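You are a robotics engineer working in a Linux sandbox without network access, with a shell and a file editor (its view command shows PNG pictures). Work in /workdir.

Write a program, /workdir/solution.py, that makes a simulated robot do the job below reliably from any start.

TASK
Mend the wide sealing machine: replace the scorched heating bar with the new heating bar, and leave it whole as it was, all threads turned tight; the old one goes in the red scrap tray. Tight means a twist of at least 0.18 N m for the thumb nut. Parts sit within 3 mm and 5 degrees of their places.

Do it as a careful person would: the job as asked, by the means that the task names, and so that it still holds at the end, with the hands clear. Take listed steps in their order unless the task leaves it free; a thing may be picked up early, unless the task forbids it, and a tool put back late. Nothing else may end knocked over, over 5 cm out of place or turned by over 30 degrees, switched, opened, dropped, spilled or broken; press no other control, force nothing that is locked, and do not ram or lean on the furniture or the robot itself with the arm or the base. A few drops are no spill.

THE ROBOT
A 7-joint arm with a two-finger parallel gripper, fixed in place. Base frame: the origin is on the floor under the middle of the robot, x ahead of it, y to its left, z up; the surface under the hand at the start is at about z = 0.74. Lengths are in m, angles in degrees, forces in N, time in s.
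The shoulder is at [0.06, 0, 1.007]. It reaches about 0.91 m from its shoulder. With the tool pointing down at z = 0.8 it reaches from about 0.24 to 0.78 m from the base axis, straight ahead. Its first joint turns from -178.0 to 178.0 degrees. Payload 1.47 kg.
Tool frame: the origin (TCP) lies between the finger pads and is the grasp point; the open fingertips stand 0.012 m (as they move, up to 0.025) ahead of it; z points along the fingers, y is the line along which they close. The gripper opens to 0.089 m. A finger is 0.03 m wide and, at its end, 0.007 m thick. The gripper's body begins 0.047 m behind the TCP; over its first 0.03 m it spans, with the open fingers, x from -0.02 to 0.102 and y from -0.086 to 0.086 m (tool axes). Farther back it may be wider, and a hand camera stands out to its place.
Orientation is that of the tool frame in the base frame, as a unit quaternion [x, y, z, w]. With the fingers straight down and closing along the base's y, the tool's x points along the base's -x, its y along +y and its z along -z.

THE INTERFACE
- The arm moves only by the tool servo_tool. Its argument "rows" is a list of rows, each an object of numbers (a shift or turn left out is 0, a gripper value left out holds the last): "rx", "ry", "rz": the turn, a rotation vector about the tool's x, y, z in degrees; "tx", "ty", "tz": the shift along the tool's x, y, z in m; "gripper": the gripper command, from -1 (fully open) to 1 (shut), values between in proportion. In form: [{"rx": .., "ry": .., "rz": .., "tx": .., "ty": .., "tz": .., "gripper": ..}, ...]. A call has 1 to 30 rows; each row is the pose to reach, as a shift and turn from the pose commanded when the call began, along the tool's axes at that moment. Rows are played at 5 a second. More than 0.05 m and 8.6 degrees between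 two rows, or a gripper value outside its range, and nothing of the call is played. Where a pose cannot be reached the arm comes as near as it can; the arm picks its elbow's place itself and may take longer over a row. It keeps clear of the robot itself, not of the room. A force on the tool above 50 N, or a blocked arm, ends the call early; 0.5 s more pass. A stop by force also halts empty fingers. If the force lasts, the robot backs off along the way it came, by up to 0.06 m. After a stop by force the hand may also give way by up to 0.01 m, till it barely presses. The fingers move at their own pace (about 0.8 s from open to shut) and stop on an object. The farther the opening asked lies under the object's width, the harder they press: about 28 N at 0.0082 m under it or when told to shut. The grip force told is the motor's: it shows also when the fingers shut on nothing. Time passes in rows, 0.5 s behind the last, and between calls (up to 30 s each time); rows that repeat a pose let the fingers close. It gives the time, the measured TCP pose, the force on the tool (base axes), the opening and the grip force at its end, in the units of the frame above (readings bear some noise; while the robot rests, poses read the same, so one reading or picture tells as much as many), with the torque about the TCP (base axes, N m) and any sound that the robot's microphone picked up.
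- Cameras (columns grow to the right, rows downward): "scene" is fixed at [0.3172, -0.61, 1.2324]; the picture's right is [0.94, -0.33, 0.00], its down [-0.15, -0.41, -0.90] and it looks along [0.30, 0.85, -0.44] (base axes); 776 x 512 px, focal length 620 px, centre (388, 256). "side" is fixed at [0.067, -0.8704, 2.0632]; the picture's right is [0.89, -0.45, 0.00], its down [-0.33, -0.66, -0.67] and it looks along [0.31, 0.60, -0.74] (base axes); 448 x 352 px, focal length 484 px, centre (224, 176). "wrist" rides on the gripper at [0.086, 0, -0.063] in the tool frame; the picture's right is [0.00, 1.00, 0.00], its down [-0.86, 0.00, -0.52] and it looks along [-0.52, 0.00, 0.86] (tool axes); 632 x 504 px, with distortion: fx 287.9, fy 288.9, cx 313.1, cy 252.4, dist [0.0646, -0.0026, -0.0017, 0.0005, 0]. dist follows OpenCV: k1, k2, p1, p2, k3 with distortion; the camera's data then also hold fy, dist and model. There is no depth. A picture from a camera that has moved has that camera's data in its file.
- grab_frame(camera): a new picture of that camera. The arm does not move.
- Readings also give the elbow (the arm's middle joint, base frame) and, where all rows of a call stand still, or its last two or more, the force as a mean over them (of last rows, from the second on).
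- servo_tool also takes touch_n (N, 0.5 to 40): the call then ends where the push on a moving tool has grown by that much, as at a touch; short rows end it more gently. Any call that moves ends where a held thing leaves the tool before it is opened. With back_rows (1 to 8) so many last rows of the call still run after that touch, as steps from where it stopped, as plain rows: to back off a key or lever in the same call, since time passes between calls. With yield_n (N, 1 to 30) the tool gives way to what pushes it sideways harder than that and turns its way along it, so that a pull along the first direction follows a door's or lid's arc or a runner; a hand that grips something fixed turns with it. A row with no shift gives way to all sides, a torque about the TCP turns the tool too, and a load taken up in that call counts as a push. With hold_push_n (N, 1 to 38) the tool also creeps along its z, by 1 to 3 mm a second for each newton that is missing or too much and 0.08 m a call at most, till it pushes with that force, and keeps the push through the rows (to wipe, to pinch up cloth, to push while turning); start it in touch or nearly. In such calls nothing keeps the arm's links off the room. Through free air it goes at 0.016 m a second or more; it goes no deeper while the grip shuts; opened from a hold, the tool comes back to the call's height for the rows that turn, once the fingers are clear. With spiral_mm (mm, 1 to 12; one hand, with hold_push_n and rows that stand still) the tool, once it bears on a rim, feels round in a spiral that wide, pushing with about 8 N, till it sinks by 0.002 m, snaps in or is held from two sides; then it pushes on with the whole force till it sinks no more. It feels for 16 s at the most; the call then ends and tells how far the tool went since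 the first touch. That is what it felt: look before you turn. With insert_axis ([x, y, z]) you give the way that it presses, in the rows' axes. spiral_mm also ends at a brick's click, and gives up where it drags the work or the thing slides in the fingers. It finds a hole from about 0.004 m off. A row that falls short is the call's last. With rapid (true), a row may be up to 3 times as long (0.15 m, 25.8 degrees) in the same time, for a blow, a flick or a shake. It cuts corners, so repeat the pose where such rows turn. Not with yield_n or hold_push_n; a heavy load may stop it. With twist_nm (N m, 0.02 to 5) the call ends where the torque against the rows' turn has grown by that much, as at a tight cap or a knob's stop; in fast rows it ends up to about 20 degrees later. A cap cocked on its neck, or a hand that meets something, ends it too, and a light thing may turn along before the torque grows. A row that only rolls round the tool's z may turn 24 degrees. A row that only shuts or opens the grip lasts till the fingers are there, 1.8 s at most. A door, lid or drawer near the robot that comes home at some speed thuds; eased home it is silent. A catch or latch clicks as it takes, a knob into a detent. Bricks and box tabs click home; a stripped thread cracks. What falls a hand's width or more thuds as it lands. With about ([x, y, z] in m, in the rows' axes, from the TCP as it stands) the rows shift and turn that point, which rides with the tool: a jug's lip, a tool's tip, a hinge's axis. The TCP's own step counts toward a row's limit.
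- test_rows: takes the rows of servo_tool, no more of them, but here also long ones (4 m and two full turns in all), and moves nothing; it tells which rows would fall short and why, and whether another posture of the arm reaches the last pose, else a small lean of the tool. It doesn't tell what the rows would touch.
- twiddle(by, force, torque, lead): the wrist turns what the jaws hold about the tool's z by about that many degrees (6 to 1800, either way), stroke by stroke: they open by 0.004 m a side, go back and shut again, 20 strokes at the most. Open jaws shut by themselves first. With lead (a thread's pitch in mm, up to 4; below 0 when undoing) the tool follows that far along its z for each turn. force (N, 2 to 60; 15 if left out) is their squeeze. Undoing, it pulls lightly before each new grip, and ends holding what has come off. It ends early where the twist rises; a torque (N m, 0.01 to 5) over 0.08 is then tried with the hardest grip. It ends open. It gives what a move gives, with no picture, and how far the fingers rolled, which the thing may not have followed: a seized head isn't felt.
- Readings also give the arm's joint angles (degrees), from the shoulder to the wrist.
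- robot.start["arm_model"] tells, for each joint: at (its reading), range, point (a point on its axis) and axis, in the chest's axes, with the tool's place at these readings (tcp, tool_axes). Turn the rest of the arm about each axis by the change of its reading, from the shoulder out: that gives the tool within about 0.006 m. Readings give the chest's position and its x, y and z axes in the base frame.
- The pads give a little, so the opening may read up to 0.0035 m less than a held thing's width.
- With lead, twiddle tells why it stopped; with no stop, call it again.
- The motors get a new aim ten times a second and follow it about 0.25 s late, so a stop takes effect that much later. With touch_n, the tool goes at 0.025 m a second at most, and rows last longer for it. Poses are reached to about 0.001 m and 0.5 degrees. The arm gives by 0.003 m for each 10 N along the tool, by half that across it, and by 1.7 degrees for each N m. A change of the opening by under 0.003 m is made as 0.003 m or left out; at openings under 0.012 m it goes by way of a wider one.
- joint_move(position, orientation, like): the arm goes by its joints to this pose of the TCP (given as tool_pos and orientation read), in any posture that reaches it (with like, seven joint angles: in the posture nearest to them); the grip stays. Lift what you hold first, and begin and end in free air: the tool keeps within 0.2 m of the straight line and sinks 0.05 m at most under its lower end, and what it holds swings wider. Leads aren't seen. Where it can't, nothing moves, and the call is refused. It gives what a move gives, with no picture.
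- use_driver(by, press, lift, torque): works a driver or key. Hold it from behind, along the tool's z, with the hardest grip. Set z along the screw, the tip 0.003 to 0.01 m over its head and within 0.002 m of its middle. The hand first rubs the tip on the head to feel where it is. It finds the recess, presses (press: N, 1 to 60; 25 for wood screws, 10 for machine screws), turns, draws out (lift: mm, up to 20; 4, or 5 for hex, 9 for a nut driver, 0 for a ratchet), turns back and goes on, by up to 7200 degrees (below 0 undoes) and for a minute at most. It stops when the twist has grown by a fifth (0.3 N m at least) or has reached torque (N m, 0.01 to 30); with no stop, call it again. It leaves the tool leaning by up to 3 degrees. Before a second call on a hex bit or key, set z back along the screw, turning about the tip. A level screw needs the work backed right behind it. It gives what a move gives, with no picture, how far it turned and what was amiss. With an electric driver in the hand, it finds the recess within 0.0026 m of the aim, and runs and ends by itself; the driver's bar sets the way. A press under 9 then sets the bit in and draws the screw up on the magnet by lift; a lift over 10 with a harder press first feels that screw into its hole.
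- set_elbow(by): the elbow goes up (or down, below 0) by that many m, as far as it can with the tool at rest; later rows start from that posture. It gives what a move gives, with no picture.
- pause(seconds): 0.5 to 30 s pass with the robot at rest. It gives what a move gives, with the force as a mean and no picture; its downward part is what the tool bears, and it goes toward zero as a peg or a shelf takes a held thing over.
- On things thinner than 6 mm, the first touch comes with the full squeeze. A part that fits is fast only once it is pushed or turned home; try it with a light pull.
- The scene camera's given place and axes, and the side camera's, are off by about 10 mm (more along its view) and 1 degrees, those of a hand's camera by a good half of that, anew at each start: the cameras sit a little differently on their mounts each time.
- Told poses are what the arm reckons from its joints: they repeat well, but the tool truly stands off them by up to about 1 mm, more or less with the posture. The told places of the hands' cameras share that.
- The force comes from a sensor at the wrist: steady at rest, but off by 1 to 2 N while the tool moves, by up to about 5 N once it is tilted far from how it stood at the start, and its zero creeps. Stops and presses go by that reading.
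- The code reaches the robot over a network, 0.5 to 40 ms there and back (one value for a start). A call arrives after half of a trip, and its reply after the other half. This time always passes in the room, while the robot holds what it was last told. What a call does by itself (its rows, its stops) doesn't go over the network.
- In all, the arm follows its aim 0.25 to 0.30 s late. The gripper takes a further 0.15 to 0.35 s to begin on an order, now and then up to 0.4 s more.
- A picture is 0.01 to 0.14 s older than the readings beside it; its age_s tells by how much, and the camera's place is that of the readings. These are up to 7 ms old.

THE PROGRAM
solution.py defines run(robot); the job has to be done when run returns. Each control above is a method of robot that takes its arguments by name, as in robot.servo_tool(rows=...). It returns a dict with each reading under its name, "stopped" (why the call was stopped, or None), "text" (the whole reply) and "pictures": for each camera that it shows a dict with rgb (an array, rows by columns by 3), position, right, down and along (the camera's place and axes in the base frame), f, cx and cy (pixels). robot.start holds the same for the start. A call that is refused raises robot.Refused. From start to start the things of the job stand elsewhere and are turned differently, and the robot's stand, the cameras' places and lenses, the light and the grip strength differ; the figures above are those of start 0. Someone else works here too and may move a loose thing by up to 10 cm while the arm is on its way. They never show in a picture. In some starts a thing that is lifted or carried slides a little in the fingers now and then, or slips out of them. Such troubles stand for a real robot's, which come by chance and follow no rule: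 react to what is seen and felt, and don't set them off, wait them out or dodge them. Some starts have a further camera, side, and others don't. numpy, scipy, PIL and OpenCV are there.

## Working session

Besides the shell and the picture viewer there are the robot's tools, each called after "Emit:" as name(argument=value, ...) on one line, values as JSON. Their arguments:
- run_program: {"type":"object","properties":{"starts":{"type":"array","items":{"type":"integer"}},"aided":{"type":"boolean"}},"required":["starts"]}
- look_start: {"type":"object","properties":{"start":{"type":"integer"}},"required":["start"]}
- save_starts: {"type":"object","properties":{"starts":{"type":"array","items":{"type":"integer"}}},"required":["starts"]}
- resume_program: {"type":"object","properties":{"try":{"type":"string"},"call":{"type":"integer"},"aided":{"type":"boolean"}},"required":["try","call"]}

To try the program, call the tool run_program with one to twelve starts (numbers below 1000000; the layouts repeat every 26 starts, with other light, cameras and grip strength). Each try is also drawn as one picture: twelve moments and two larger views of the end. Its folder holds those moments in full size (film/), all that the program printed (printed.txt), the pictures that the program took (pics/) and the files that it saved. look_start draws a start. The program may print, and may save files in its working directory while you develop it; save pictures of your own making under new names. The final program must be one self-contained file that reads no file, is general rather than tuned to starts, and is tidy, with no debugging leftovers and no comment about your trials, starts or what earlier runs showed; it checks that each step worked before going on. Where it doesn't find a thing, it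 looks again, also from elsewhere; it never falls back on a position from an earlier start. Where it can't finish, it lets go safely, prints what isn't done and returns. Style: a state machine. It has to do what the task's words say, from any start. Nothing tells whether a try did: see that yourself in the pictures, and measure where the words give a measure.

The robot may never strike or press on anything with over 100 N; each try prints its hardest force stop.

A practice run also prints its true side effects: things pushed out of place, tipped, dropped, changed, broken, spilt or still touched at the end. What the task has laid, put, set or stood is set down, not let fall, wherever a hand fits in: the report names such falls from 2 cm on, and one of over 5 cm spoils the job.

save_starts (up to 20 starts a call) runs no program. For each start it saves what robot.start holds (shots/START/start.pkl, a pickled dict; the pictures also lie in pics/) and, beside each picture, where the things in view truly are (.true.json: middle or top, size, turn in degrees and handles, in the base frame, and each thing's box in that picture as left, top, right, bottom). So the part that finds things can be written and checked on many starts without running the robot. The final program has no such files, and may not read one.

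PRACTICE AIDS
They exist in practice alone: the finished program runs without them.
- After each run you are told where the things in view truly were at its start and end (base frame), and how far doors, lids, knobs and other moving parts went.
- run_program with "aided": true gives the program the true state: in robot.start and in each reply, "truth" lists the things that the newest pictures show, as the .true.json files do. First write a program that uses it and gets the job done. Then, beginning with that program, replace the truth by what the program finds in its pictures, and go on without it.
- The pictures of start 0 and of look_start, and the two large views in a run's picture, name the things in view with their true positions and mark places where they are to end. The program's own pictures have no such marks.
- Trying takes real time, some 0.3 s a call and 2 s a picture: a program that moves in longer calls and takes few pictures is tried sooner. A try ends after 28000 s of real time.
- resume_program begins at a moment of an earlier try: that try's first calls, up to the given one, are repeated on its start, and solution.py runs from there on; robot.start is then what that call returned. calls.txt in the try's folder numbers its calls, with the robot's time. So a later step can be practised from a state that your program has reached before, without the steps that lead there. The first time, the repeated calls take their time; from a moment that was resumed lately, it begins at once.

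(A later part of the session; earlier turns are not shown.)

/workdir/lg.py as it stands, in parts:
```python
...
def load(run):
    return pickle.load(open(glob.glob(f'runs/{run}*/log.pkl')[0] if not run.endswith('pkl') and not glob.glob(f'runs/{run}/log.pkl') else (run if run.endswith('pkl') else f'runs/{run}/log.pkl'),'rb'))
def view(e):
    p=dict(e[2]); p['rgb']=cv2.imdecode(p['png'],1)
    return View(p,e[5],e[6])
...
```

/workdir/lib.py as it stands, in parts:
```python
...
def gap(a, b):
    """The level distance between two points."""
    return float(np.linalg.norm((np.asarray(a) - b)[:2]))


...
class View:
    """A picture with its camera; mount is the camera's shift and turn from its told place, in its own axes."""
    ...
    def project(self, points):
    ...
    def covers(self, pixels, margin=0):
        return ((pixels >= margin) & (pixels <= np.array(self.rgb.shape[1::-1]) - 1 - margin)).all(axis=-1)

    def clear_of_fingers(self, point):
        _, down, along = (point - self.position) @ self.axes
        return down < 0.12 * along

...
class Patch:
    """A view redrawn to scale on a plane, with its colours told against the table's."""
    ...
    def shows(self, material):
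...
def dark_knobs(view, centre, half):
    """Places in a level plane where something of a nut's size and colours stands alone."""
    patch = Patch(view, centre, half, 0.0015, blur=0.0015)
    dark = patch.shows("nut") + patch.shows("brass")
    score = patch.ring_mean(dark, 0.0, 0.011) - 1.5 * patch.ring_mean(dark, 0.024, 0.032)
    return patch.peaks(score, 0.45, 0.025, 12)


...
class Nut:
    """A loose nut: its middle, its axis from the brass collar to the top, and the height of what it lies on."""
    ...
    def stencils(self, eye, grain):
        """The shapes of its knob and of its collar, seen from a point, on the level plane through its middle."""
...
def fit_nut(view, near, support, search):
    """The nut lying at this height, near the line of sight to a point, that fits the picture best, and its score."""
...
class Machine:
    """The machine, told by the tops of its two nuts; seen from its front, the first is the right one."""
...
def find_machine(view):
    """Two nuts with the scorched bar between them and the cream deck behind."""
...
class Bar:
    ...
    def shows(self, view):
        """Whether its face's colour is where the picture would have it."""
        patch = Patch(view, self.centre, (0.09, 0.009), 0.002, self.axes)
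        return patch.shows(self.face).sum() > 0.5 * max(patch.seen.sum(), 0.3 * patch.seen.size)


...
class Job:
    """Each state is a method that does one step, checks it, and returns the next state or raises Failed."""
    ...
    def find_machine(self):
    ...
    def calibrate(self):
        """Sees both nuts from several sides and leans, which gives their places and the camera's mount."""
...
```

Emit:
run_program(starts=[201,202,203,204,205,206,207,208,209,210,211,212])

```text
start 201: the program ran to its end; ended at 773 s after 400 calls; force stops 0; side effects: none; picture: runs/027_start201/film.png
truly, at the start (base frame, m): new heating bar middle [0.605, -0.067, 0.746], turned 6.0 degrees; thumb nut middle [0.53, 0.248, 0.817], turned -90.0 degrees; thumb nut middle [0.53, 0.012, 0.817], turned -90.0 degrees; scorched heating bar middle [0.53, 0.13, 0.801], turned -90.0 degrees; scrap tray top [0.59, 0.4, 0.744], turned -90.0 degrees; press bar middle [0.649, 0.13, 0.908], turned to 100.0 degrees (shut 0.0, open 100.0); red scrap tray middle [0.59, 0.4, 0.754], turned -90.0 degrees
truly, at the end (base frame, m): new heating bar middle [0.53, 0.13, 0.801], turned 90.0 degrees; thumb nut middle [0.53, 0.248, 0.817], turned -61.0 degrees; thumb nut middle [0.53, 0.012, 0.817], turned -97.0 degrees; scorched heating bar middle [0.591, 0.402, 0.75], turned 0.0 degrees; scrap tray top [0.59, 0.4, 0.744], turned -90.0 degrees; press bar middle [0.649, 0.13, 0.908], turned to 100.0 degrees (shut 0.0, open 100.0); leaflet middle [0.875, 0.137, 0.873], turned -91.0 degrees; red scrap tray middle [0.59, 0.4, 0.754], turned -90.0 degrees; bar rest middle [0.58, -0.145, 0.746], turned 0.0 degrees
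truly, parts that move: press bar turns from 0 (shut) to 100 (open) degrees: 100 at the start, 100 to 100 on the way, 100 at the end
start_nut: the nut has slid in the fingers
Thumb nut 1 is tight at 0.32 N m.
start_nut: the nut has slid in the fingers
start_nut: the nut has slid in the fingers
Thumb nut 2 is tight at 0.38 N m.
Done: the old bar is in the scrap tray, the new one is in its place, and both nuts are tight.

start 202: the program ran to its end; ended at 751 s after 366 calls; force stops 0; side effects: none; picture: runs/027_start202/film.png
truly, at the start (base frame, m): new heating bar middle [0.694, -0.28, 0.746], turned -177.0 degrees; thumb nut middle [0.63, 0.198, 0.817], turned -90.0 degrees; thumb nut middle [0.63, -0.038, 0.817], turned -90.0 degrees; scorched heating bar middle [0.63, 0.08, 0.801], turned -90.0 degrees; scrap tray top [0.69, 0.35, 0.744], turned -90.0 degrees; press bar middle [0.749, 0.08, 0.908], turned to 100.0 degrees (shut 0.0, open 100.0)
truly, at the end (base frame, m): new heating bar middle [0.629, 0.08, 0.801], turned -90.0 degrees; thumb nut middle [0.63, 0.198, 0.817], turned 21.0 degrees; thumb nut middle [0.63, -0.038, 0.817], turned -28.0 degrees; scorched heating bar middle [0.689, 0.35, 0.75], turned -1.0 degrees; scrap tray top [0.69, 0.35, 0.744], turned -90.0 degrees; press bar middle [0.749, 0.08, 0.908], turned to 100.0 degrees (shut 0.0, open 100.0); leaflet middle [0.927, 0.027, 0.873], turned -81.0 degrees; red scrap tray middle [0.69, 0.35, 0.754], turned -90.0 degrees; bar rest middle [0.68, -0.195, 0.746], turned 0.0 degrees
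truly, parts that move: press bar turns from 0 (shut) to 100 (open) degrees: 100 at the start, 100 to 100 on the way, 100 at the end
Thumb nut 1 is tight at 0.36 N m.
take_nut: a thumb nut has gone from its place
Thumb nut 2 is tight at 0.33 N m.
Done: the old bar is in the scrap tray, the new one is in its place, and both nuts are tight.

start 203: the program ran to its end; ended at 915 s after 443 calls; force stops 0; side effects: none; picture: runs/027_start203/film.png
truly, at the start (base frame, m): new heating bar middle [0.473, -0.244, 0.758], turned 151.0 degrees; thumb nut middle [0.53, 0.098, 0.817], turned -90.0 degrees; thumb nut middle [0.53, -0.138, 0.817], turned -90.0 degrees; scorched heating bar middle [0.53, -0.02, 0.801], turned -90.0 degrees; scrap tray top [0.59, 0.25, 0.744], turned -90.0 degrees; bar rest middle [0.539, -0.292, 0.746], turned -23.0 degrees; soy cracker pack middle [0.479, -0.453, 0.767], turned -16.0 degrees; shrimp cracker pack middle [0.56, -0.453, 0.767], turned 95.0 degrees; press bar middle [0.649, -0.02, 0.908], turned to 100.0 degrees (shut 0.0, open 100.0); soy cracker pack middle [0.641, -0.453, 0.767], turned -154.0 degrees; soy cracker pack middle [0.479, -0.534, 0.767], turned -53.0 degrees; seaweed cracker pack middle [0.56, -0.534, 0.767], turned 58.0 degrees; seaweed cracker pack middle [0.641, -0.534, 0.767], turned 169.0 degrees; seaweed cracker pack middle [0.479, -0.615, 0.767], turned -90.0 degrees; soy cracker pack middle [0.56, -0.615, 0.767], turned 21.0 degrees
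truly, at the end (base frame, m): new heating bar middle [0.473, -0.244, 0.758], turned 151.0 degrees; thumb nut middle [0.53, 0.098, 0.817], turned -90.0 degrees; thumb nut middle [0.396, -0.019, 0.754], turned 6.0 degrees; scorched heating bar middle [0.53, -0.02, 0.801], turned -90.0 degrees; scrap tray top [0.59, 0.25, 0.744], turned -90.0 degrees; red scrap tray middle [0.59, 0.25, 0.754], turned -90.0 degrees; press bar middle [0.649, -0.02, 0.908], turned to 100.0 degrees (shut 0.0, open 100.0)
truly, parts that move: press bar turns from 0 (shut) to 100 (open) degrees: 100 at the start, 100 to 100 on the way, 100 at the end
park_nut: the held thing has left the fingers
move_nut: the fingers have no good hold on what they were to take
find_nut: a thumb nut wasn't found
find_nut: a thumb nut wasn't found
find_nut: a thumb nut wasn't found
find_nut: a thumb nut wasn't found
find_nut: a thumb nut wasn't found
find_nut: a thumb nut wasn't found
find_nut: a thumb nut wasn't found
Not done: the old bar in the scrap tray; the new bar on the studs; both thumb nuts tight; the last inspection

start 204: the program ran to its end; ended at 669 s after 323 calls; force stops 0; side effects: none; picture: runs/027_start204/film.png
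truly, at the start (base frame, m): new heating bar middle [0.383, -0.174, 0.746], turned 118.0 degrees; thumb nut middle [0.53, 0.148, 0.817], turned -90.0 degrees; thumb nut middle [0.53, -0.088, 0.817], turned -90.0 degrees; scorched heating bar middle [0.53, 0.03, 0.801], turned -90.0 degrees; scrap tray top [0.59, 0.3, 0.744], turned -90.0 degrees; press bar middle [0.649, 0.03, 0.908], turned to 100.0 degrees (shut 0.0, open 100.0); soy cracker pack middle [0.479, -0.403, 0.767], turned -16.0 degrees; bar rest middle [0.58, -0.245, 0.746], turned 0.0 degrees; shrimp cracker pack middle [0.56, -0.403, 0.767], turned 95.0 degrees
truly, at the end (base frame, m): new heating bar middle [0.53, 0.03, 0.801], turned 90.0 degrees; thumb nut middle [0.53, 0.148, 0.817], turned -79.0 degrees; thumb nut middle [0.53, -0.088, 0.817], turned -67.0 degrees; scorched heating bar middle [0.591, 0.302, 0.75], turned 1.0 degrees; scrap tray top [0.59, 0.3, 0.744], turned -90.0 degrees; press bar middle [0.649, 0.03, 0.908], turned to 100.0 degrees (shut 0.0, open 100.0); leaflet middle [0.871, 0.064, 0.873], turned -89.0 degrees; red scrap tray middle [0.59, 0.3, 0.754], turned -90.0 degrees; bar rest middle [0.58, -0.245, 0.746], turned 0.0 degrees
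truly, parts that move: press bar turns from 0 (shut) to 100 (open) degrees: 100 at the start, 100 to 100 on the way, 100 at the end
Thumb nut 1 is tight at 0.33 N m.
Thumb nut 2 is tight at 0.36 N m.
Done: the old bar is in the scrap tray, the new one is in its place, and both nuts are tight.

start 205: the program ran to its end; ended at 722 s after 338 calls; force stops 0; side effects: none; picture: runs/027_start205/film.png
truly, at the start (base frame, m): new heating bar middle [0.544, -0.14, 0.758], turned 6.0 degrees; thumb nut middle [0.63, 0.298, 0.817], turned -90.0 degrees; thumb nut middle [0.63, 0.062, 0.817], turned -90.0 degrees; scorched heating bar middle [0.63, 0.18, 0.801], turned -90.0 degrees; scrap tray top [0.69, 0.45, 0.744], turned -90.0 degrees; bar rest middle [0.621, -0.143, 0.746], turned -18.0 degrees; soy cracker pack middle [0.579, -0.253, 0.767], turned -16.0 degrees
truly, at the end (base frame, m): new heating bar middle [0.63, 0.18, 0.801], turned 90.0 degrees; thumb nut middle [0.63, 0.298, 0.817], turned -75.0 degrees; thumb nut middle [0.63, 0.062, 0.817], turned -75.0 degrees; scorched heating bar middle [0.689, 0.452, 0.75], turned 1.0 degrees; scrap tray top [0.69, 0.45, 0.744], turned -90.0 degrees; press bar middle [0.749, 0.18, 0.908], turned to 100.0 degrees (shut 0.0, open 100.0); leaflet middle [0.892, 0.11, 0.873], turned -94.0 degrees; red scrap tray middle [0.69, 0.45, 0.754], turned -90.0 degrees; bar rest middle [0.621, -0.143, 0.746], turned -17.0 degrees
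truly, parts that move: press bar turns from 0 (shut) to 100 (open) degrees: 100 at the start, 100 to 100 on the way, 100 at the end
Thumb nut 1 is tight at 0.32 N m.
Thumb nut 2 is tight at 0.38 N m.
Done: the old bar is in the scrap tray, the new one is in its place, and both nuts are tight.

start 206: the program ran to its end; ended at 693 s after 330 calls; force stops 0; side effects: none; picture: runs/027_start206/film.png
truly, at the start (base frame, m): new heating bar middle [0.666, -0.226, 0.746], turned 2.0 degrees; thumb nut middle [0.63, 0.098, 0.817], turned -90.0 degrees; thumb nut middle [0.63, -0.138, 0.817], turned -90.0 degrees; scorched heating bar middle [0.63, -0.02, 0.801], turned -90.0 degrees; scrap tray top [0.69, 0.25, 0.744], turned -90.0 degrees; soy cracker pack middle [0.579, -0.453, 0.767], turned -16.0 degrees; soy cracker pack middle [0.579, -0.534, 0.767], turned -53.0 degrees; shrimp cracker pack middle [0.66, -0.453, 0.767], turned 95.0 degrees; bar rest middle [0.68, -0.295, 0.746], turned 0.0 degrees; seaweed cracker pack middle [0.66, -0.534, 0.767], turned 58.0 degrees; seaweed cracker pack middle [0.579, -0.615, 0.767], turned -90.0 degrees
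truly, at the end (base frame, m): new heating bar middle [0.63, -0.02, 0.801], turned 90.0 degrees; thumb nut middle [0.63, 0.098, 0.817], turned -82.0 degrees; thumb nut middle [0.63, -0.138, 0.817], turned -71.0 degrees; scorched heating bar middle [0.691, 0.252, 0.75], turned -1.0 degrees; scrap tray top [0.69, 0.25, 0.744], turned -90.0 degrees; press bar middle [0.749, -0.02, 0.908], turned to 100.0 degrees (shut 0.0, open 100.0); red scrap tray middle [0.69, 0.25, 0.754], turned -90.0 degrees; bar rest middle [0.68, -0.295, 0.746], turned 0.0 degrees; leaflet middle [0.978, 0.098, 0.873], turned -89.0 degrees
truly, parts that move: press bar turns from 0 (shut) to 100 (open) degrees: 100 at the start, 100 to 100 on the way, 100 at the end
Thumb nut 1 is tight at 0.38 N m.
Thumb nut 2 is tight at 0.42 N m.
Done: the old bar is in the scrap tray, the new one is in its place, and both nuts are tight.

start 207: the program ran to its end; ended at 740 s after 367 calls; force stops 0; side effects: none; picture: runs/027_start207/film.png
truly, at the start (base frame, m): new heating bar middle [0.602, -0.171, 0.758], turned -166.0 degrees; thumb nut middle [0.63, 0.198, 0.817], turned -90.0 degrees; thumb nut middle [0.63, -0.038, 0.817], turned -90.0 degrees; scorched heating bar middle [0.63, 0.08, 0.801], turned -90.0 degrees; scrap tray top [0.69, 0.35, 0.744], turned -90.0 degrees; press bar middle [0.749, 0.08, 0.908], turned to 100.0 degrees (shut 0.0, open 100.0); soy cracker pack middle [0.579, -0.353, 0.767], turned -16.0 degrees
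truly, at the end (base frame, m): new heating bar middle [0.63, 0.08, 0.801], turned -90.0 degrees; thumb nut middle [0.63, 0.198, 0.817], turned -74.0 degrees; thumb nut middle [0.63, -0.038, 0.817], turned -35.0 degrees; scorched heating bar middle [0.689, 0.351, 0.75], turned 1.0 degrees; scrap tray top [0.69, 0.35, 0.744], turned -90.0 degrees; press bar middle [0.749, 0.08, 0.908], turned to 100.0 degrees (shut 0.0, open 100.0); leaflet middle [0.9, 0.008, 0.873], turned -87.0 degrees; red scrap tray middle [0.69, 0.35, 0.754], turned -90.0 degrees; bar rest middle [0.68, -0.195, 0.746], turned 0.0 degrees
truly, parts that move: press bar turns from 0 (shut) to 100 (open) degrees: 100 at the start, 100 to 100 on the way, 100 at the end
scrap_old_bar: the held thing has left the fingers
start_nut: the nut has slid in the fingers
Thumb nut 1 is tight at 0.45 N m.
Thumb nut 2 is tight at 0.36 N m.
Done: the old bar is in the scrap tray, the new one is in its place, and both nuts are tight.

start 208: the program ran to its end; ended at 706 s after 346 calls; force stops 0; side effects: none; picture: runs/027_start208/film.png
truly, at the start (base frame, m): new heating bar middle [0.53, -0.107, 0.746], turned -8.0 degrees; thumb nut middle [0.53, 0.198, 0.817], turned -90.0 degrees; thumb nut middle [0.53, -0.038, 0.817], turned -90.0 degrees; scorched heating bar middle [0.53, 0.08, 0.801], turned -90.0 degrees; scrap tray top [0.59, 0.35, 0.744], turned -90.0 degrees; press bar middle [0.649, 0.08, 0.908], turned to 100.0 degrees (shut 0.0, open 100.0); bar rest middle [0.58, -0.195, 0.746], turned 0.0 degrees
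truly, at the end (base frame, m): new heating bar middle [0.53, 0.081, 0.801], turned -90.0 degrees; thumb nut middle [0.53, 0.198, 0.817], turned -72.0 degrees; thumb nut middle [0.53, -0.038, 0.817], turned -5.0 degrees; scorched heating bar middle [0.592, 0.351, 0.75], turned -1.0 degrees; scrap tray top [0.59, 0.35, 0.744], turned -90.0 degrees; press bar middle [0.649, 0.08, 0.908], turned to 100.0 degrees (shut 0.0, open 100.0); leaflet middle [0.861, 0.03, 0.873], turned -86.0 degrees; red scrap tray middle [0.59, 0.35, 0.754], turned -90.0 degrees; bar rest middle [0.58, -0.195, 0.746], turned 0.0 degrees
truly, parts that move: press bar turns from 0 (shut) to 100 (open) degrees: 100 at the start, 100 to 100 on the way, 100 at the end
Thumb nut 1 is tight at 0.36 N m.
Thumb nut 2 is tight at 0.34 N m.
Done: the old bar is in the scrap tray, the new one is in its place, and both nuts are tight.

start 209: the program ran to its end; ended at 749 s after 359 calls; force stops 0; side effects: none; picture: runs/027_start209/film.png
truly, at the start (base frame, m): new heating bar middle [0.598, -0.202, 0.758], turned -29.0 degrees; thumb nut middle [0.53, 0.198, 0.817], turned -90.0 degrees; thumb nut middle [0.53, -0.038, 0.817], turned -90.0 degrees; scorched heating bar middle [0.53, 0.08, 0.801], turned -90.0 degrees; scrap tray top [0.59, 0.35, 0.744], turned -90.0 degrees; soy cracker pack middle [0.479, -0.353, 0.767], turned -16.0 degrees; soy cracker pack middle [0.479, -0.434, 0.767], turned -53.0 degrees; shrimp cracker pack middle [0.56, -0.353, 0.767], turned 95.0 degrees; seaweed cracker pack middle [0.56, -0.434, 0.767], turned 58.0 degrees; seaweed cracker pack middle [0.479, -0.515, 0.767], turned -90.0 degrees; bar rest middle [0.58, -0.195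, 0.746], turned 0.0 degrees; soy cracker pack middle [0.641, -0.353, 0.767], turned -154.0 degrees
truly, at the end (base frame, m): new heating bar middle [0.53, 0.08, 0.801], turned -90.0 degrees; thumb nut middle [0.53, 0.198, 0.817], turned -75.0 degrees; thumb nut middle [0.53, -0.038, 0.817], turned -96.0 degrees; scorched heating bar middle [0.59, 0.353, 0.75], turned 1.0 degrees; scrap tray top [0.59, 0.35, 0.744], turned -90.0 degrees; press bar middle [0.649, 0.08, 0.908], turned to 100.0 degrees (shut 0.0, open 100.0); leaflet middle [0.849, 0.007, 0.873], turned -93.0 degrees; red scrap tray middle [0.59, 0.35, 0.754], turned -90.0 degrees; bar rest middle [0.58, -0.195, 0.746], turned 0.0 degrees
truly, parts that move: press bar turns from 0 (shut) to 100 (open) degrees: 100 at the start, 100 to 100 on the way, 100 at the end
take_nut: a thumb nut has gone from its place
Thumb nut 1 is tight at 0.35 N m.
Thumb nut 2 is tight at 0.37 N m.
Done: the old bar is in the scrap tray, the new one is in its place, and both nuts are tight.

start 210: the program ran to its end; ended at 683 s after 333 calls; force stops 0; side effects: none; picture: runs/027_start210/film.png
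truly, at the start (base frame, m): new heating bar middle [0.553, -0.216, 0.755], turned -148.0 degrees; thumb nut middle [0.53, 0.148, 0.817], turned -90.0 degrees; thumb nut middle [0.53, -0.088, 0.817], turned -90.0 degrees; scorched heating bar middle [0.53, 0.03, 0.801], turned -90.0 degrees; scrap tray top [0.59, 0.3, 0.744], turned -90.0 degrees; red scrap tray middle [0.59, 0.3, 0.754], turned -90.0 degrees
truly, at the end (base frame, m): new heating bar middle [0.529, 0.03, 0.801], turned -90.0 degrees; thumb nut middle [0.53, 0.148, 0.817], turned -80.0 degrees; thumb nut middle [0.53, -0.088, 0.817], turned -73.0 degrees; scorched heating bar middle [0.591, 0.301, 0.75], turned -1.0 degrees; scrap tray top [0.59, 0.3, 0.744], turned -90.0 degrees; press bar middle [0.649, 0.03, 0.908], turned to 100.0 degrees (shut 0.0, open 100.0); leaflet middle [0.881, -0.019, 0.873], turned -91.0 degrees; red scrap tray middle [0.59, 0.3, 0.754], turned -90.0 degrees; bar rest middle [0.58, -0.245, 0.746], turned 0.0 degrees
truly, parts that move: press bar turns from 0 (shut) to 100 (open) degrees: 100 at the start, 100 to 100 on the way, 100 at the end
Thumb nut 1 is tight at 0.44 N m.
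Thumb nut 2 is tight at 0.40 N m.
Done: the old bar is in the scrap tray, the new one is in its place, and both nuts are tight.

start 211: the program ran to its end; ended at 721 s after 357 calls; force stops 0; side effects: none; picture: runs/027_start211/film.png
truly, at the start (base frame, m): new heating bar middle [0.496, -0.249, 0.757], turned 160.0 degrees; thumb nut middle [0.53, 0.148, 0.817], turned -90.0 degrees; thumb nut middle [0.53, -0.088, 0.817], turned -90.0 degrees; scorched heating bar middle [0.53, 0.03, 0.801], turned -90.0 degrees; scrap tray top [0.59, 0.3, 0.744], turned -90.0 degrees; press bar middle [0.649, 0.03, 0.908], turned to 100.0 degrees (shut 0.0, open 100.0); red scrap tray middle [0.59, 0.3, 0.754], turned -90.0 degrees
truly, at the end (base frame, m): new heating bar middle [0.531, 0.03, 0.801], turned -90.0 degrees; thumb nut middle [0.53, 0.148, 0.817], turned 14.0 degrees; thumb nut middle [0.53, -0.088, 0.817], turned -76.0 degrees; scorched heating bar middle [0.592, 0.302, 0.75], turned -1.0 degrees; scrap tray top [0.59, 0.3, 0.744], turned -90.0 degrees; press bar middle [0.649, 0.03, 0.908], turned to 100.0 degrees (shut 0.0, open 100.0); leaflet middle [0.778, -0.036, 0.873], turned -90.0 degrees; red scrap tray middle [0.59, 0.3, 0.754], turned -90.0 degrees; bar rest middle [0.58, -0.242, 0.746], turned 0.0 degrees
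truly, parts that move: press bar turns from 0 (shut) to 100 (open) degrees: 100 at the start, 100 to 100 on the way, 100 at the end
Thumb nut 1 is tight at 0.37 N m.
take_nut: a thumb nut has gone from its place
Thumb nut 2 is tight at 0.32 N m.
Done: the old bar is in the scrap tray, the new one is in its place, and both nuts are tight.

start 212: the program ran to its end; ended at 694 s after 329 calls; force stops 0; side effects: none; picture: runs/027_start212/film.png
truly, at the start (base frame, m): new heating bar middle [0.675, -0.254, 0.753], turned -21.0 degrees; thumb nut middle [0.63, 0.098, 0.817], turned -90.0 degrees; thumb nut middle [0.63, -0.138, 0.817], turned -90.0 degrees; scorched heating bar middle [0.63, -0.02, 0.801], turned -90.0 degrees; scrap tray top [0.69, 0.25, 0.744], turned -90.0 degrees; red scrap tray middle [0.69, 0.25, 0.754], turned -90.0 degrees
truly, at the end (base frame, m): new heating bar middle [0.63, -0.02, 0.801], turned -90.0 degrees; thumb nut middle [0.63, 0.098, 0.817], turned -68.0 degrees; thumb nut middle [0.63, -0.138, 0.817], turned -89.0 degrees; scorched heating bar middle [0.688, 0.252, 0.75], turned 1.0 degrees; scrap tray top [0.69, 0.25, 0.744], turned -90.0 degrees; press bar middle [0.749, -0.02, 0.908], turned to 100.0 degrees (shut 0.0, open 100.0); leaflet middle [0.975, 0.011, 0.873], turned -91.0 degrees; red scrap tray middle [0.69, 0.25, 0.754], turned -90.0 degrees; bar rest middle [0.68, -0.294, 0.746], turned 0.0 degrees
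truly, parts that move: press bar turns from 0 (shut) to 100 (open) degrees: 100 at the start, 100 to 100 on the way, 100 at the end
Thumb nut 1 is tight at 0.32 N m.
Thumb nut 2 is tight at 0.34 N m.
Done: the old bar is in the scrap tray, the new one is in its place, and both nuts are tight.
```

```bash
cd /workdir; ls runs/027_start203; ls runs/027_start203/pics | head -50; sed -n 60,130p runs/027_start203/calls.txt | cut -c1-200
```

```text
calls.txt
film
film.png
pics
printed.txt
solution.py
000_scene.json
000_scene.png
000_side.json
000_side.png
000_wrist.json
000_wrist.png
003_wrist.json
003_wrist.png
006_wrist.json
006_wrist.png
008_wrist.json
008_wrist.png
011_wrist.json
011_wrist.png
016_wrist.json
016_wrist.png
020_wrist.json
020_wrist.png
022_wrist.json
022_wrist.png
024_wrist.json
024_wrist.png
028_wrist.json
028_wrist.png
032_wrist.json
032_wrist.png
036_wrist.json
036_wrist.png
040_wrist.json
040_wrist.png
043_wrist.json
043_wrist.png
046_wrist.json
046_wrist.png
048_wrist.json
048_wrist.png
052_wrist.json
052_wrist.png
108_wrist.json
108_wrist.png
117_wrist.json
117_wrist.png
121_wrist.json
121_wrist.png
123_wrist.json
123_wrist.png
126_wrist.json
126_wrist.png
129_wrist.json
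129_wrist.png
60 104.7 s servo_tool
61 105.7 s servo_tool
62 111.3 s servo_tool
63 112.2 s servo_tool
64 117.3 s servo_tool
65 118.3 s servo_tool
66 123.7 s servo_tool
67 124.7 s servo_tool
68 129.9 s servo_tool
69 130.9 s servo_tool
70 136.2 s servo_tool
71 137.2 s servo_tool
72 142.4 s servo_tool
73 143.4 s servo_tool
74 148.8 s servo_tool
75 149.8 s servo_tool
76 155.0 s servo_tool
77 155.9 s servo_tool
78 161.0 s servo_tool
79 162.0 s servo_tool
80 163.0 s servo_tool
81 164.4 s servo_tool
82 165.3 s servo_tool
83 166.7 s servo_tool
84 168.9 s servo_tool
85 168.9 s grab_frame
86 170.1 s servo_tool
87 171.7 s servo_tool
88 173.0 s servo_tool
89 174.2 s servo_tool
90 175.8 s servo_tool
91 177.7 s joint_move
92 179.8 s servo_tool
93 179.9 s grab_frame
94 183.5 s servo_tool
95 184.9 s servo_tool
96 184.9 s grab_frame
97 187.9 s servo_tool
98 188.0 s grab_frame
99 195.1 s servo_tool
100 195.1 s grab_frame
101 208.9 s servo_tool
102 209.0 s grab_frame
103 214.5 s servo_tool
104 214.5 s grab_frame
105 218.8 s servo_tool
106 220.2 s servo_tool
107 220.2 s grab_frame
108 225.3 s servo_tool
109 228.5 s servo_tool
110 230.1 s servo_tool
111 231.7 s servo_tool
112 233.0 s servo_tool
113 233.1 s grab_frame
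114 236.7 s servo_tool
115 239.7 s servo_tool
116 239.7 s grab_frame
117 242.7 s servo_tool
118 244.2 s servo_tool
119 245.9 s servo_tool
120 247.6 s servo_tool
121 250.0 s servo_tool
122 251.8 s servo_tool
123 253.4 s servo_tool
124 254.7 s servo_tool
125 256.5 s servo_tool
126 258.1 s servo_tool
127 260.5 s servo_tool
128 262.1 s servo_tool
129 263.7 s servo_tool
130 265.1 s servo_tool
```

View /workdir/runs/027_start203/film.png

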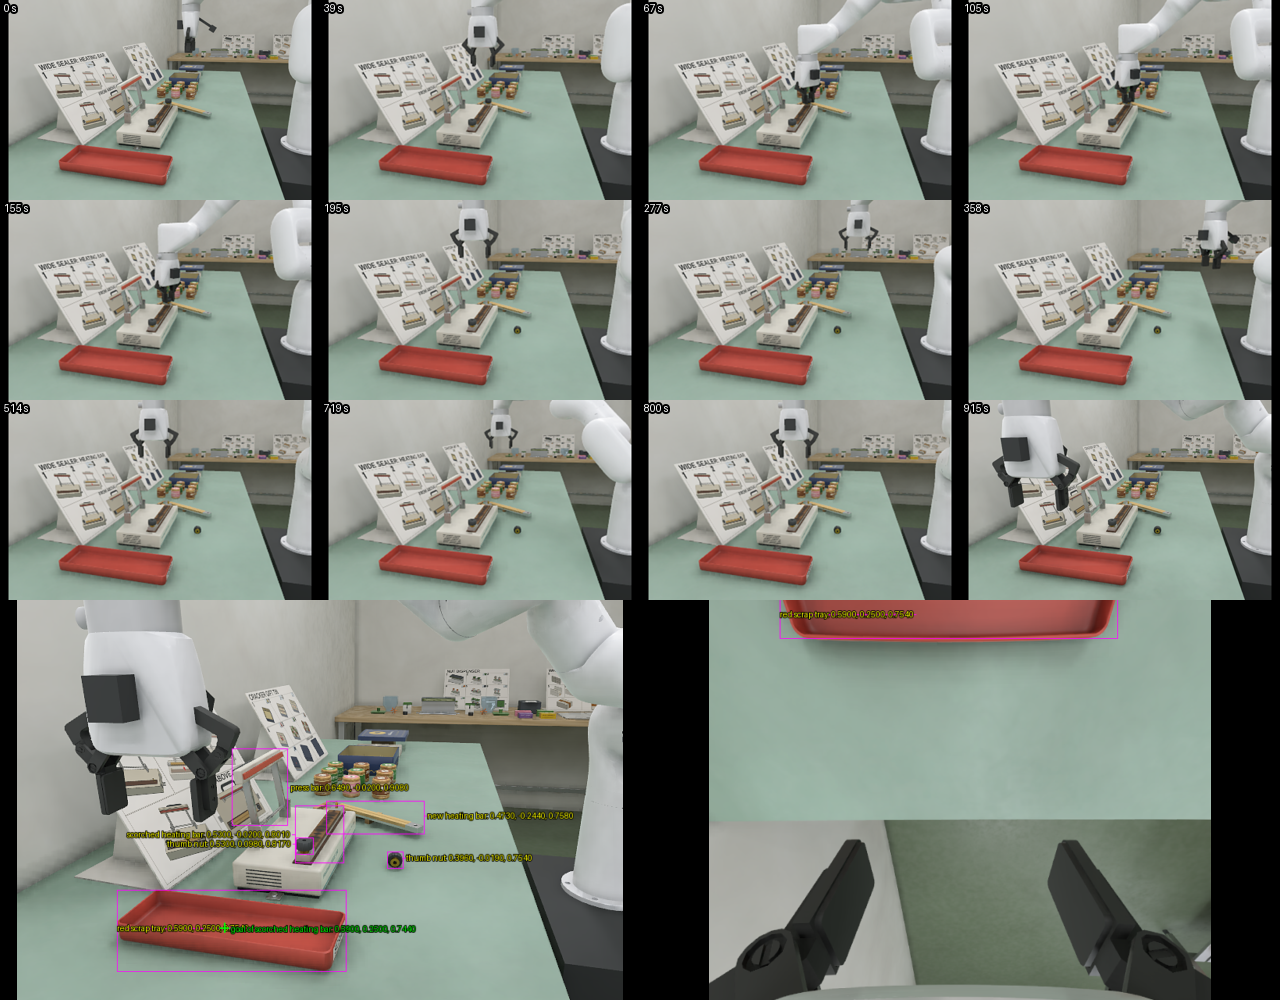

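```bash
cd /workdir; ls runs/027_start203/pics/*wrist.png | sed 's/.*\///;s/_wrist.png//' | tr '\n' ' '; sed -n 130,175p runs/027_start203/calls.txt | tr '\n' ';'; cat runs/027_start203/pics/108_wrist.json; cat mont.py
```

```text
000 003 006 008 011 016 020 022 024 028 032 036 040 043 046 048 052 108 117 121 123 126 129 131 135 143 146 166 172 178 184 191 193 196 198 201 203 205 215 221 227 233 240 242 244 247 249 251 253 263 269 274 281 287 289 292 294 296 298 300 310 316 322 328 332 339 341 343 345 348 350 352 361 367 372 379 385 387 389 392 394 396 398 407 413 419 425 427 433 435 438 440 442 444 446 455 462 467 473 479 481 484 486 488 490 492 130 265.1 s servo_tool;131 265.1 s grab_frame;132 268.5 s servo_tool;133 270.9 s servo_tool;134 272.3 s servo_tool;135 273.7 s servo_tool;136 273.7 s grab_frame;137 277.3 s servo_tool;138 278.7 s servo_tool;139 281.0 s joint_move;140 282.3 s servo_tool;141 282.4 s grab_frame;142 286.5 s servo_tool;143 288.1 s servo_tool;144 289.7 s servo_tool;145 291.0 s servo_tool;146 291.1 s grab_frame;147 302.2 s servo_tool;148 304.4 s servo_tool;149 305.7 s servo_tool;150 307.8 s joint_move;151 309.2 s servo_tool;152 309.2 s grab_frame;153 313.4 s servo_tool;154 313.4 s grab_frame;155 319.3 s servo_tool;156 319.4 s grab_frame;157 334.3 s servo_tool;158 334.3 s grab_frame;159 339.0 s servo_tool;160 339.0 s grab_frame;161 342.9 s servo_tool;162 342.9 s grab_frame;163 346.8 s servo_tool;164 346.8 s grab_frame;165 347.8 s servo_tool;166 349.0 s servo_tool;167 350.3 s servo_tool;168 354.7 s servo_tool;169 356.3 s servo_tool;170 357.9 s servo_tool;171 359.3 s servo_tool;172 359.3 s grab_frame;173 363.0 s servo_tool;174 365.4 s servo_tool;175 366.8 s servo_tool;{"position": [0.4202, -0.1755, 0.9221], "right": [-1.0, -0.0008, -0.0013], "down": [-0.0014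, 0.8522, 0.5232], "along": [0.0006, 0.5232, -0.8522], "f": 287.9, "cx": 313.1, "cy": 252.4, "fy": 288.9, "dist": [0.0646, -0.0026, -0.0017, 0.0005, 0], "model": "radial", "age_s": 0.027}import cv2,sys,numpy as np
out=sys.argv[1]; cols=int(sys.argv[2]); sc=float(sys.argv[3]); fs=sys.argv[4:]
ims=[cv2.imread(f) for f in fs]
h,w=ims[0].shape[:2]; w=int(w*sc); h=int(h*sc)
ims=[cv2.resize(i,(w,h),interpolation=cv2.INTER_AREA if sc<1 else cv2.INTER_CUBIC) for i in ims]
for i,f in zip(ims,fs): cv2.putText(i,f.split('/')[-1][:-4],(3,15),0,0.5,(0,0,255),1)
while len(ims)%cols: ims.append(np.zeros_like(ims[0]))
cv2.imwrite(out,np.vstack([np.hstack(ims[i:i+cols]) for i in range(0,len(ims),cols)]))
```

```bash
cd /workdir; P=runs/027_start203/pics; python3 mont.py v/m.png 3 0.7 $(for n in 108 117 121 123 126 129 131 135 143 146 166 172; do echo $P/${n}_wrist.png; done)
```

```text
(no output)
```

View /workdir/v/m.png

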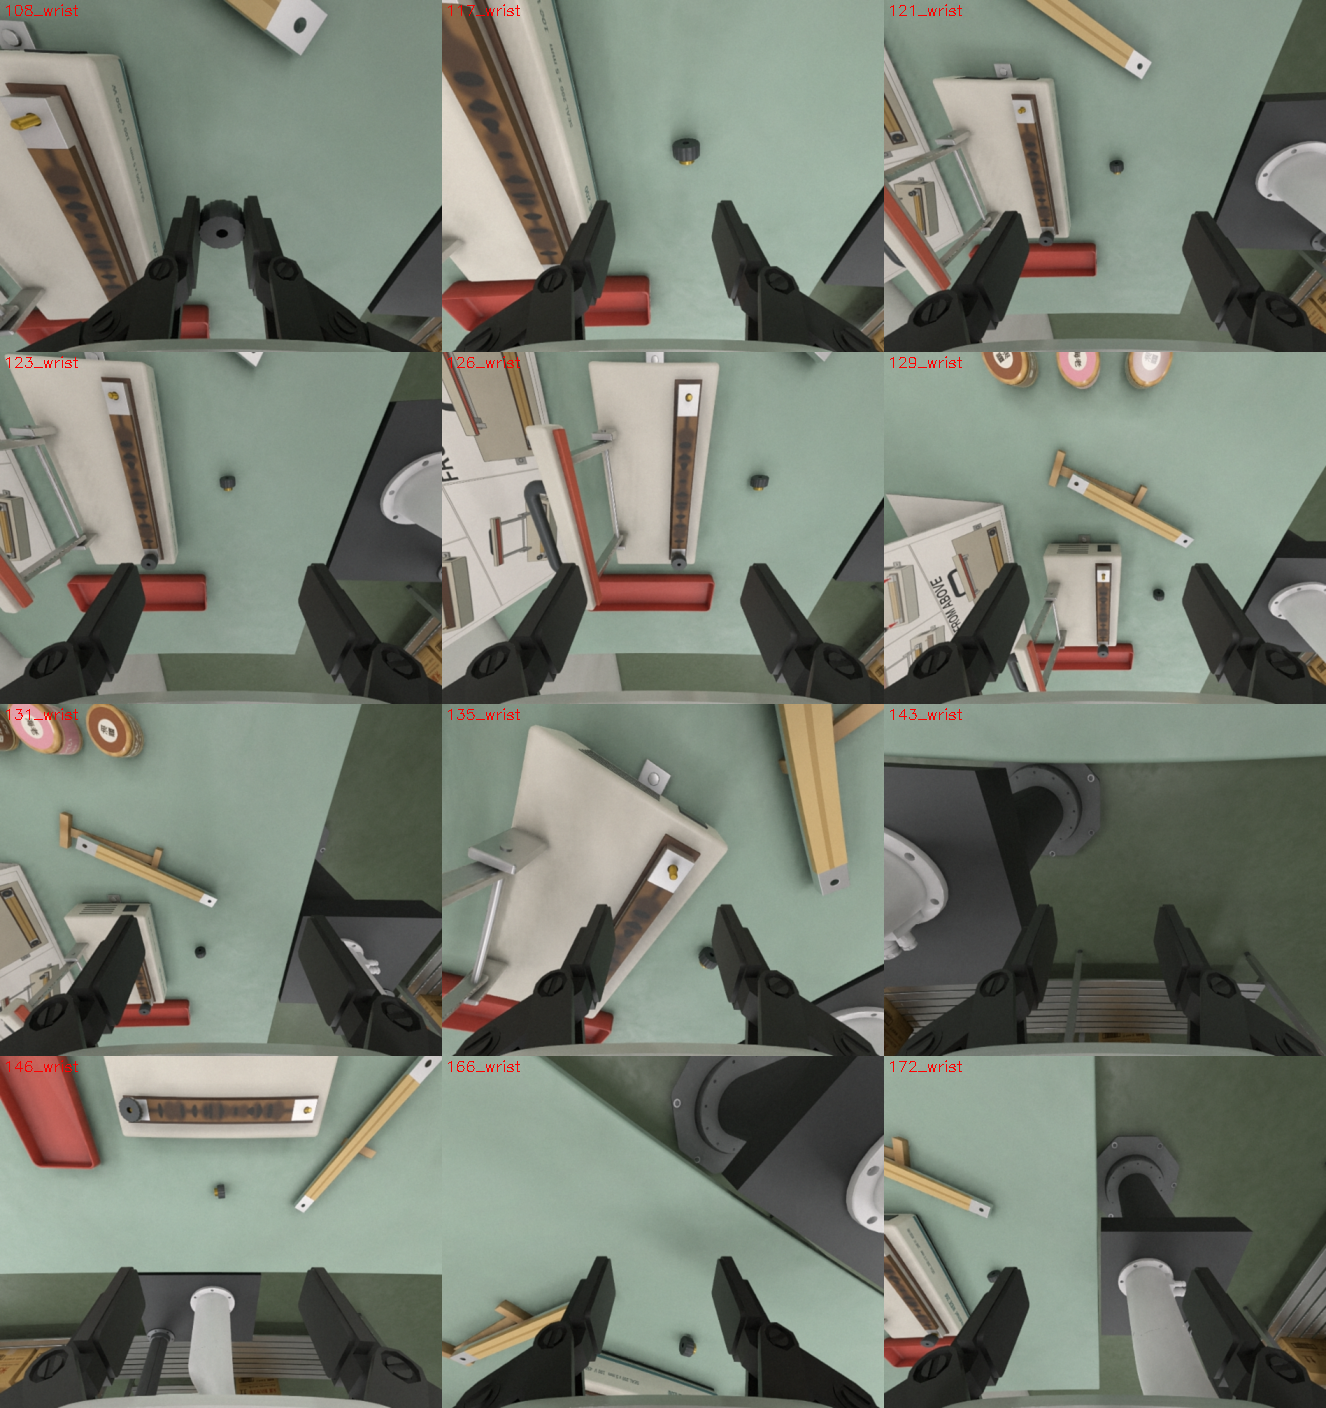

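```bash
cd /workdir; cat > off.py <<'E'
import json,glob,os
from lib import *
from PIL import Image
def pic(run,n):
    b=f'{run}/pics/{n:03d}_wrist'; p=json.load(open(b+'.json')); p['rgb']=np.array(Image.open(b+'.png').convert('RGB')); return p
def nums(run): return sorted(int(os.path.basename(f)[:-10]) for f in glob.glob(run+'/pics/*_wrist.png'))
class R: 
    Refused=KeyError; start={'tool_pos':np.zeros(3),'orientation':[0,1,0,0],'joint angles':[0]*7}
def job_of(run):
    ns=nums(run)[1:]; j=Job(R())
    it=iter(ns)
    j.arm.travel=lambda *a,**k:None
    j.arm.picture=lambda:pic(run,next(it))
    j.find_machine(); j.calibrate(); return j
E
cat > t_203.py <<'E'
from off import *
np.set_printoptions(precision=3,suppress=True)
run='runs/027_start203'; j=job_of(run); print(j.mount,j.machine.tops,j.table_colour)
j.nuts=['off','on']
T=np.array([0.396,-0.019,0.7535])
for n in (117,121,123,126,146,166):
    v=View(pic(run,n),j.mount,j.table_colour)
    kn=dark_knobs(v,np.r_[T[:2],j.table+0.012],0.3)
    print(n,[ (k[:2]) for k in kn if gap(k,T)<0.03],len(kn))
    for s in (0.0,):
        print('   ',fit_nut(v,T,j.table+s,0.02))
    p=Patch(v,T,0.003,0.001); print('   col',p.light.mean(),p.red.mean(),p.blue.mean())
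E
python3 t_203.py
```

```text
[-0.001  0.004 -0.004 -0.179 -0.024  0.202] [[ 0.53  -0.137  0.826]
 [ 0.53   0.099  0.826]] [153.047 171.156 155.797]
117 [array([ 0.393, -0.017])] 8
    (Nut(centre=array([ 0.396, -0.019,  0.753]), axis=array([ 0.174, -0.985,  0.   ]), support=np.float64(0.7392982143363231)), np.float64(0.7405660377358491))
   col -0.70119053 0.07965944 0.099653445
121 [array([ 0.395, -0.016])] 5
    (Nut(centre=array([ 0.397, -0.021,  0.749]), axis=array([0., 0., 1.]), support=np.float64(0.7392982143363231)), np.float64(0.6435038955569593))
   col -0.9044978 0.06528741 0.08549697
123 [array([ 0.393, -0.019])] 8
    (Nut(centre=array([ 0.396, -0.02 ,  0.749]), axis=array([0., 0., 1.]), support=np.float64(0.7392982143363231)), np.float64(0.6669646848457756))
   col -0.8573555 0.073504105 0.10019855
126 [array([ 0.392, -0.017])] 8
    (Nut(centre=array([ 0.396, -0.019,  0.753]), axis=array([ 0.174, -0.985,  0.   ]), support=np.float64(0.7392982143363231)), np.float64(0.6729411764705883))
   col -0.80219084 0.07553279 0.100662366
146 [array([ 0.396, -0.021])] 5
    (Nut(centre=array([ 0.397, -0.019,  0.753]), axis=array([-0., -1.,  0.]), support=np.float64(0.7392982143363231)), np.float64(0.8256374913852516))
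   col -0.71619236 0.0893619 0.07955435
166 [array([ 0.41, -0.01])] 9
    (Nut(centre=array([ 0.402, -0.017,  0.749]), axis=array([0., 0., 1.]), support=np.float64(0.7392982143363231)), np.float64(0.5680092652168318))
   col -0.98754543 0.039346553 0.07677781
```

```bash
cd /workdir; cat >> t_203.py <<'E'
ims=[]
for n in (117,121,123,126,146):
    v=View(pic(run,n),j.mount,j.table_colour)
    p=Patch(v,T,0.03,0.0005,blur=0.0006)
    nut=Nut(T,np.array([0.1,-0.995,0]),0.74); k,c=nut.stencils(v.position,0.0005)
    m=np.dstack([p.shows('brass'),p.shows('table')*0.5,p.shows('nut')])*255
    s=np.dstack([c,0*c,k])*255
    ims.append(np.vstack([p.rgb,m,s]))
im=np.hstack(ims).astype(np.uint8)
cv2.imwrite('v/m.png',cv2.resize(im[...,::-1],None,fx=2.2,fy=2.2,interpolation=cv2.INTER_NEAREST))
E
python3 t_203.py >/dev/null
```

```text
(no output)
```

View /workdir/v/m.png

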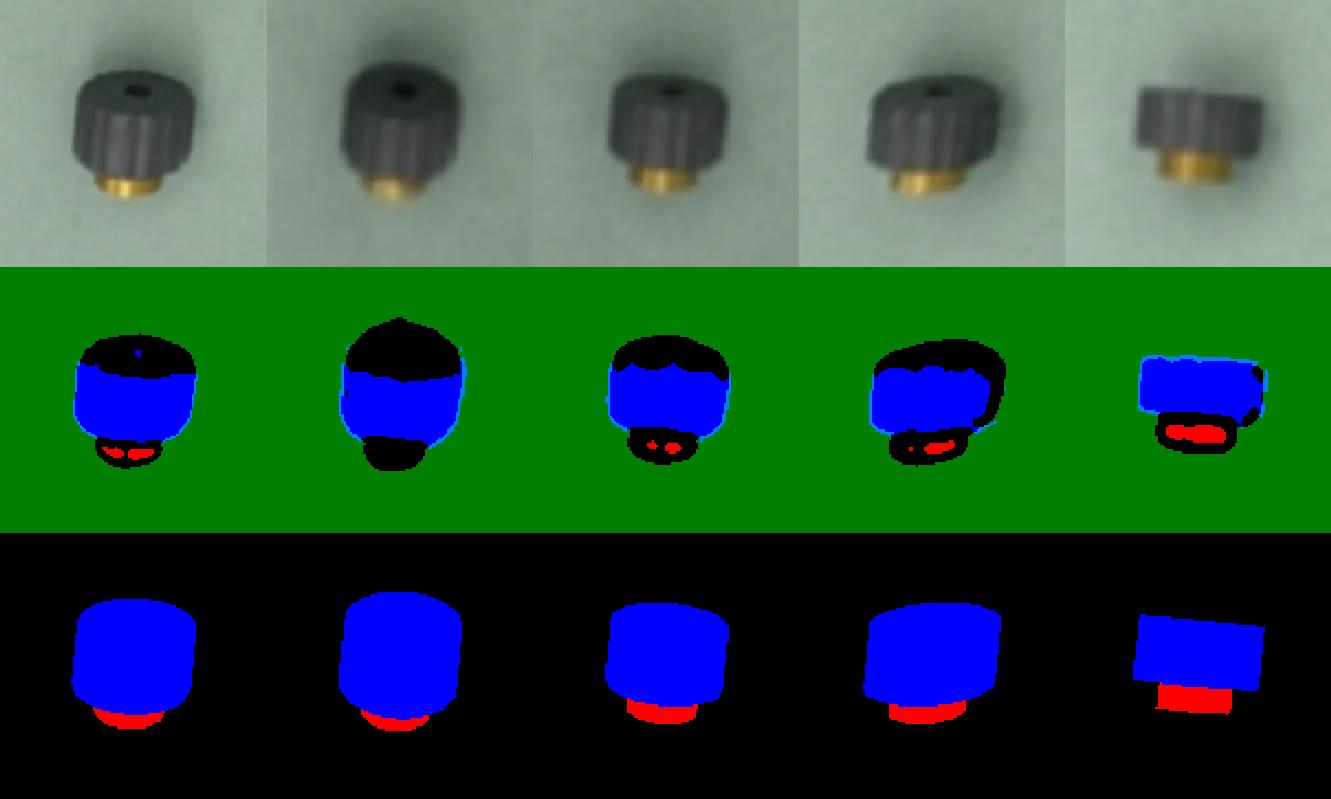

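```bash
cd /workdir; cat t_nut2.py; cat lg.py; ls -d runs/* | sed 's/_start.*//' | uniq -c | tr '\n' ' '; du -sh runs; df -h /workdir | tail -1
```

```text
import sys,glob,time
from lg import *
from multiprocessing import Pool
def one(run):
    L=load(run.split('/')[1]); out=[]
    for e in L:
        if e[0]=='pic' and 'examine' in e[3][:4] and e[4]:
            v=view(e)
            tr=min([t for t in e[4] if t['name']=='thumb nut'],key=lambda t:gap(t['centre'],v.position),default=None)
            if tr is None or gap(tr['centre'],v.position)>0.05 or tr['tilt']>60: continue
            n,s=fit_nut(v,np.array(tr['centre']),Machine(e[7]).table,0.02)
            b=find_hole(v,n.centre+UP*0.01,0.009,BORE_RADIUS,'nut')
            out.append((tr['tilt'],round(float(s),2),round(gap(b,n.centre)*1000,1),round(gap(b,tr['centre'])*1000,1)))
    return run[9:],out
if __name__=='__main__':
  with Pool(4) as p:
    for r in p.map(one,sorted(sum((glob.glob(f"runs/{a}_*") for a in sys.argv[1:]),[]))): print(*r)
import pickle,cv2,numpy as np,glob,importlib
import lib
from lib import *
np.set_printoptions(suppress=True,linewidth=200)
def load(run):
    return pickle.load(open(glob.glob(f'runs/{run}*/log.pkl')[0] if not run.endswith('pkl') and not glob.glob(f'runs/{run}/log.pkl') else (run if run.endswith('pkl') else f'runs/{run}/log.pkl'),'rb'))
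def view(e):
    p=dict(e[2]); p['rgb']=cv2.imdecode(p['png'],1)
    return View(p,e[5],e[6])
def pose_before(L,e):
    last=None
    for x in L:
        if x is e: break
        if x[0]=='move': last=x[2]
    pos=np.array(last['tool_pos']); 
    return Pose.from_axes(pos,Rotation.from_quat(last['orientation']).as_matrix(),wrist_angle(pos,last['joint angles'][6]))
def save(v,name):
    cv2.imwrite(name,v.rgb[...,::-1].astype(np.uint8))
      1 runs/003       1 runs/004       1 runs/005       1 runs/006       1 runs/007       1 runs/008       1 runs/009       1 runs/010       4 runs/011       6 runs/012       1 runs/013       4 runs/014       4 runs/015       1 runs/016      12 runs/017       1 runs/018       1 runs/019      12 runs/020       1 runs/021      12 runs/022       1 runs/023       1 runs/024       1 runs/025      12 runs/026      12 runs/027 4.9G	runs
/dev/vda        252G  6.6G   75G   9% /
```

```bash
cd /workdir; cat > mkset.py <<'E'
from lg import *
out=[]
for run in sorted(glob.glob('runs/02[0-6]_*')):
    try: L=load(run.split('/')[1])
    except Exception as e: continue
    for e in L:
        if e[0]=='pic' and e[4] and ('examine' in e[3][:4] or 'find_nut' in e[3]):
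            out.append((run[5:],)+tuple(e))
print(len(out),sum('examine' in e[4][:4] for e in out))
pickle.dump(out,open('nutset.pkl','wb'))
print([t for t in out[40][5] if t['name']=='thumb nut'])
E
python3 mkset.py
```

```text
666 381
[{'name': 'thumb nut', 'centre': [0.512, 0.05, 0.75], 'size': [0.027, 0.027, 0.02], 'yaw': -116.0, 'tilt': 0, 'foot_top_z': [0.74, 0.76]}, {'name': 'thumb nut', 'centre': [0.52, -0.02, 0.753], 'size': [0.027, 0.027, 0.02], 'yaw': -179.0, 'tilt': 90, 'foot_top_z': [0.737, 0.77]}]
```

```bash
cd /workdir; cat > t_ncol.py <<'E'
from lg import *
from multiprocessing import Pool
S=pickle.load(open('nutset.pkl','rb'))
def one(s):
    run,e=s[0],s[1:]; v=view(e); m=Machine(e[7]); out=[]
    for t in e[4]:
        if t['name']!='thumb nut': continue
        c=np.array(t['centre'])
        if not v.covers(v.project(c),30) or not v.clear_of_fingers(c) or min(gap(c,k) for k in m.tops)<0.02 or c[2]<0.7: continue
        if np.linalg.norm(c-v.position)>0.5: continue
        rise=0.0135 if 60<t['tilt']<120 else 0.01
        n,sc=fit_nut(v,c,c[2]-rise,0.005)
        if n is None: out.append((run,e[1],t['tilt'],0,None,None,None)); continue
        p=Patch(v,n.centre,0.03,0.0005,blur=0.0006); k,col=n.stencils(v.position,0.0005)
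        er=lambda a,r:cv2.erode(a,np.ones((r,r)))>0
        F=np.dstack([p.light,p.red,p.blue])
        ring=(cv2.dilate(k+col,np.ones((21,21)))>0)&~(cv2.dilate(k+col,np.ones((7,7)))>0)
        out.append((run,e[1],t['tilt'],sc,F[er(k,5)],F[er(col,3)],F[ring],'examine' in e[3][:4],c[2],gap(c,v.position)))
    return out
if __name__=='__main__':
    with Pool(2) as p: R=sum(p.map(one,S),[])
    pickle.dump(R,open('ncol.pkl','wb')); print(len(R))
E
time python3 t_ncol.py
cat > t_ncol2.py <<'E'
import pickle,numpy as np,cv2
R=[r for r in pickle.load(open('ncol.pkl','rb')) if r[4] is not None and r[3]>0.55]
def hist(P,i,j,ri,rj):
    H=np.histogram2d(P[:,j],P[:,i],bins=200,range=[rj,ri])[0]; return np.clip(np.log1p(H)*35,0,255)[::-1]
rows=[]
for sel in (lambda r:r[8]<0.77,lambda r:r[8]>0.77):
    K,C,G=(np.vstack([r[k] for r in R if sel(r)]) for k in (4,5,6))
    ims=[]
    for i,j,ri,rj in ((0,1,(-2.5,0.5),(-0.4,0.6)),(0,2,(-2.5,0.5),(-1.5,0.5)),(1,2,(-0.4,0.6),(-1.5,0.5))):
        im=cv2.resize(np.dstack([hist(K,i,j,ri,rj),hist(G,i,j,ri,rj),hist(C,i,j,ri,rj)]).astype(np.uint8),None,fx=2.2,fy=2.2,interpolation=0)
        for a in np.linspace(*ri,7 if i==0 else 6): x=int((a-ri[0])/(ri[1]-ri[0])*439); cv2.line(im,(x,0),(x,440),(70,70,70)); cv2.putText(im,f'{a:.1f}',(x,435),0,0.4,(255,255,255))
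        for a in np.linspace(*rj,11): y=439-int((a-rj[0])/(rj[1]-rj[0])*439); cv2.line(im,(0,y),(440,y),(70,70,70)); cv2.putText(im,f'{a:.1f}',(0,y),0,0.4,(255,255,255))
        ims.append(im)
    rows.append(np.hstack(ims))
cv2.imwrite('v/m.png',np.vstack(rows))
E
python3 t_ncol2.py
```

```text
368
real	0m54.407s
user	1m38.797s
sys	0m0.567s
```

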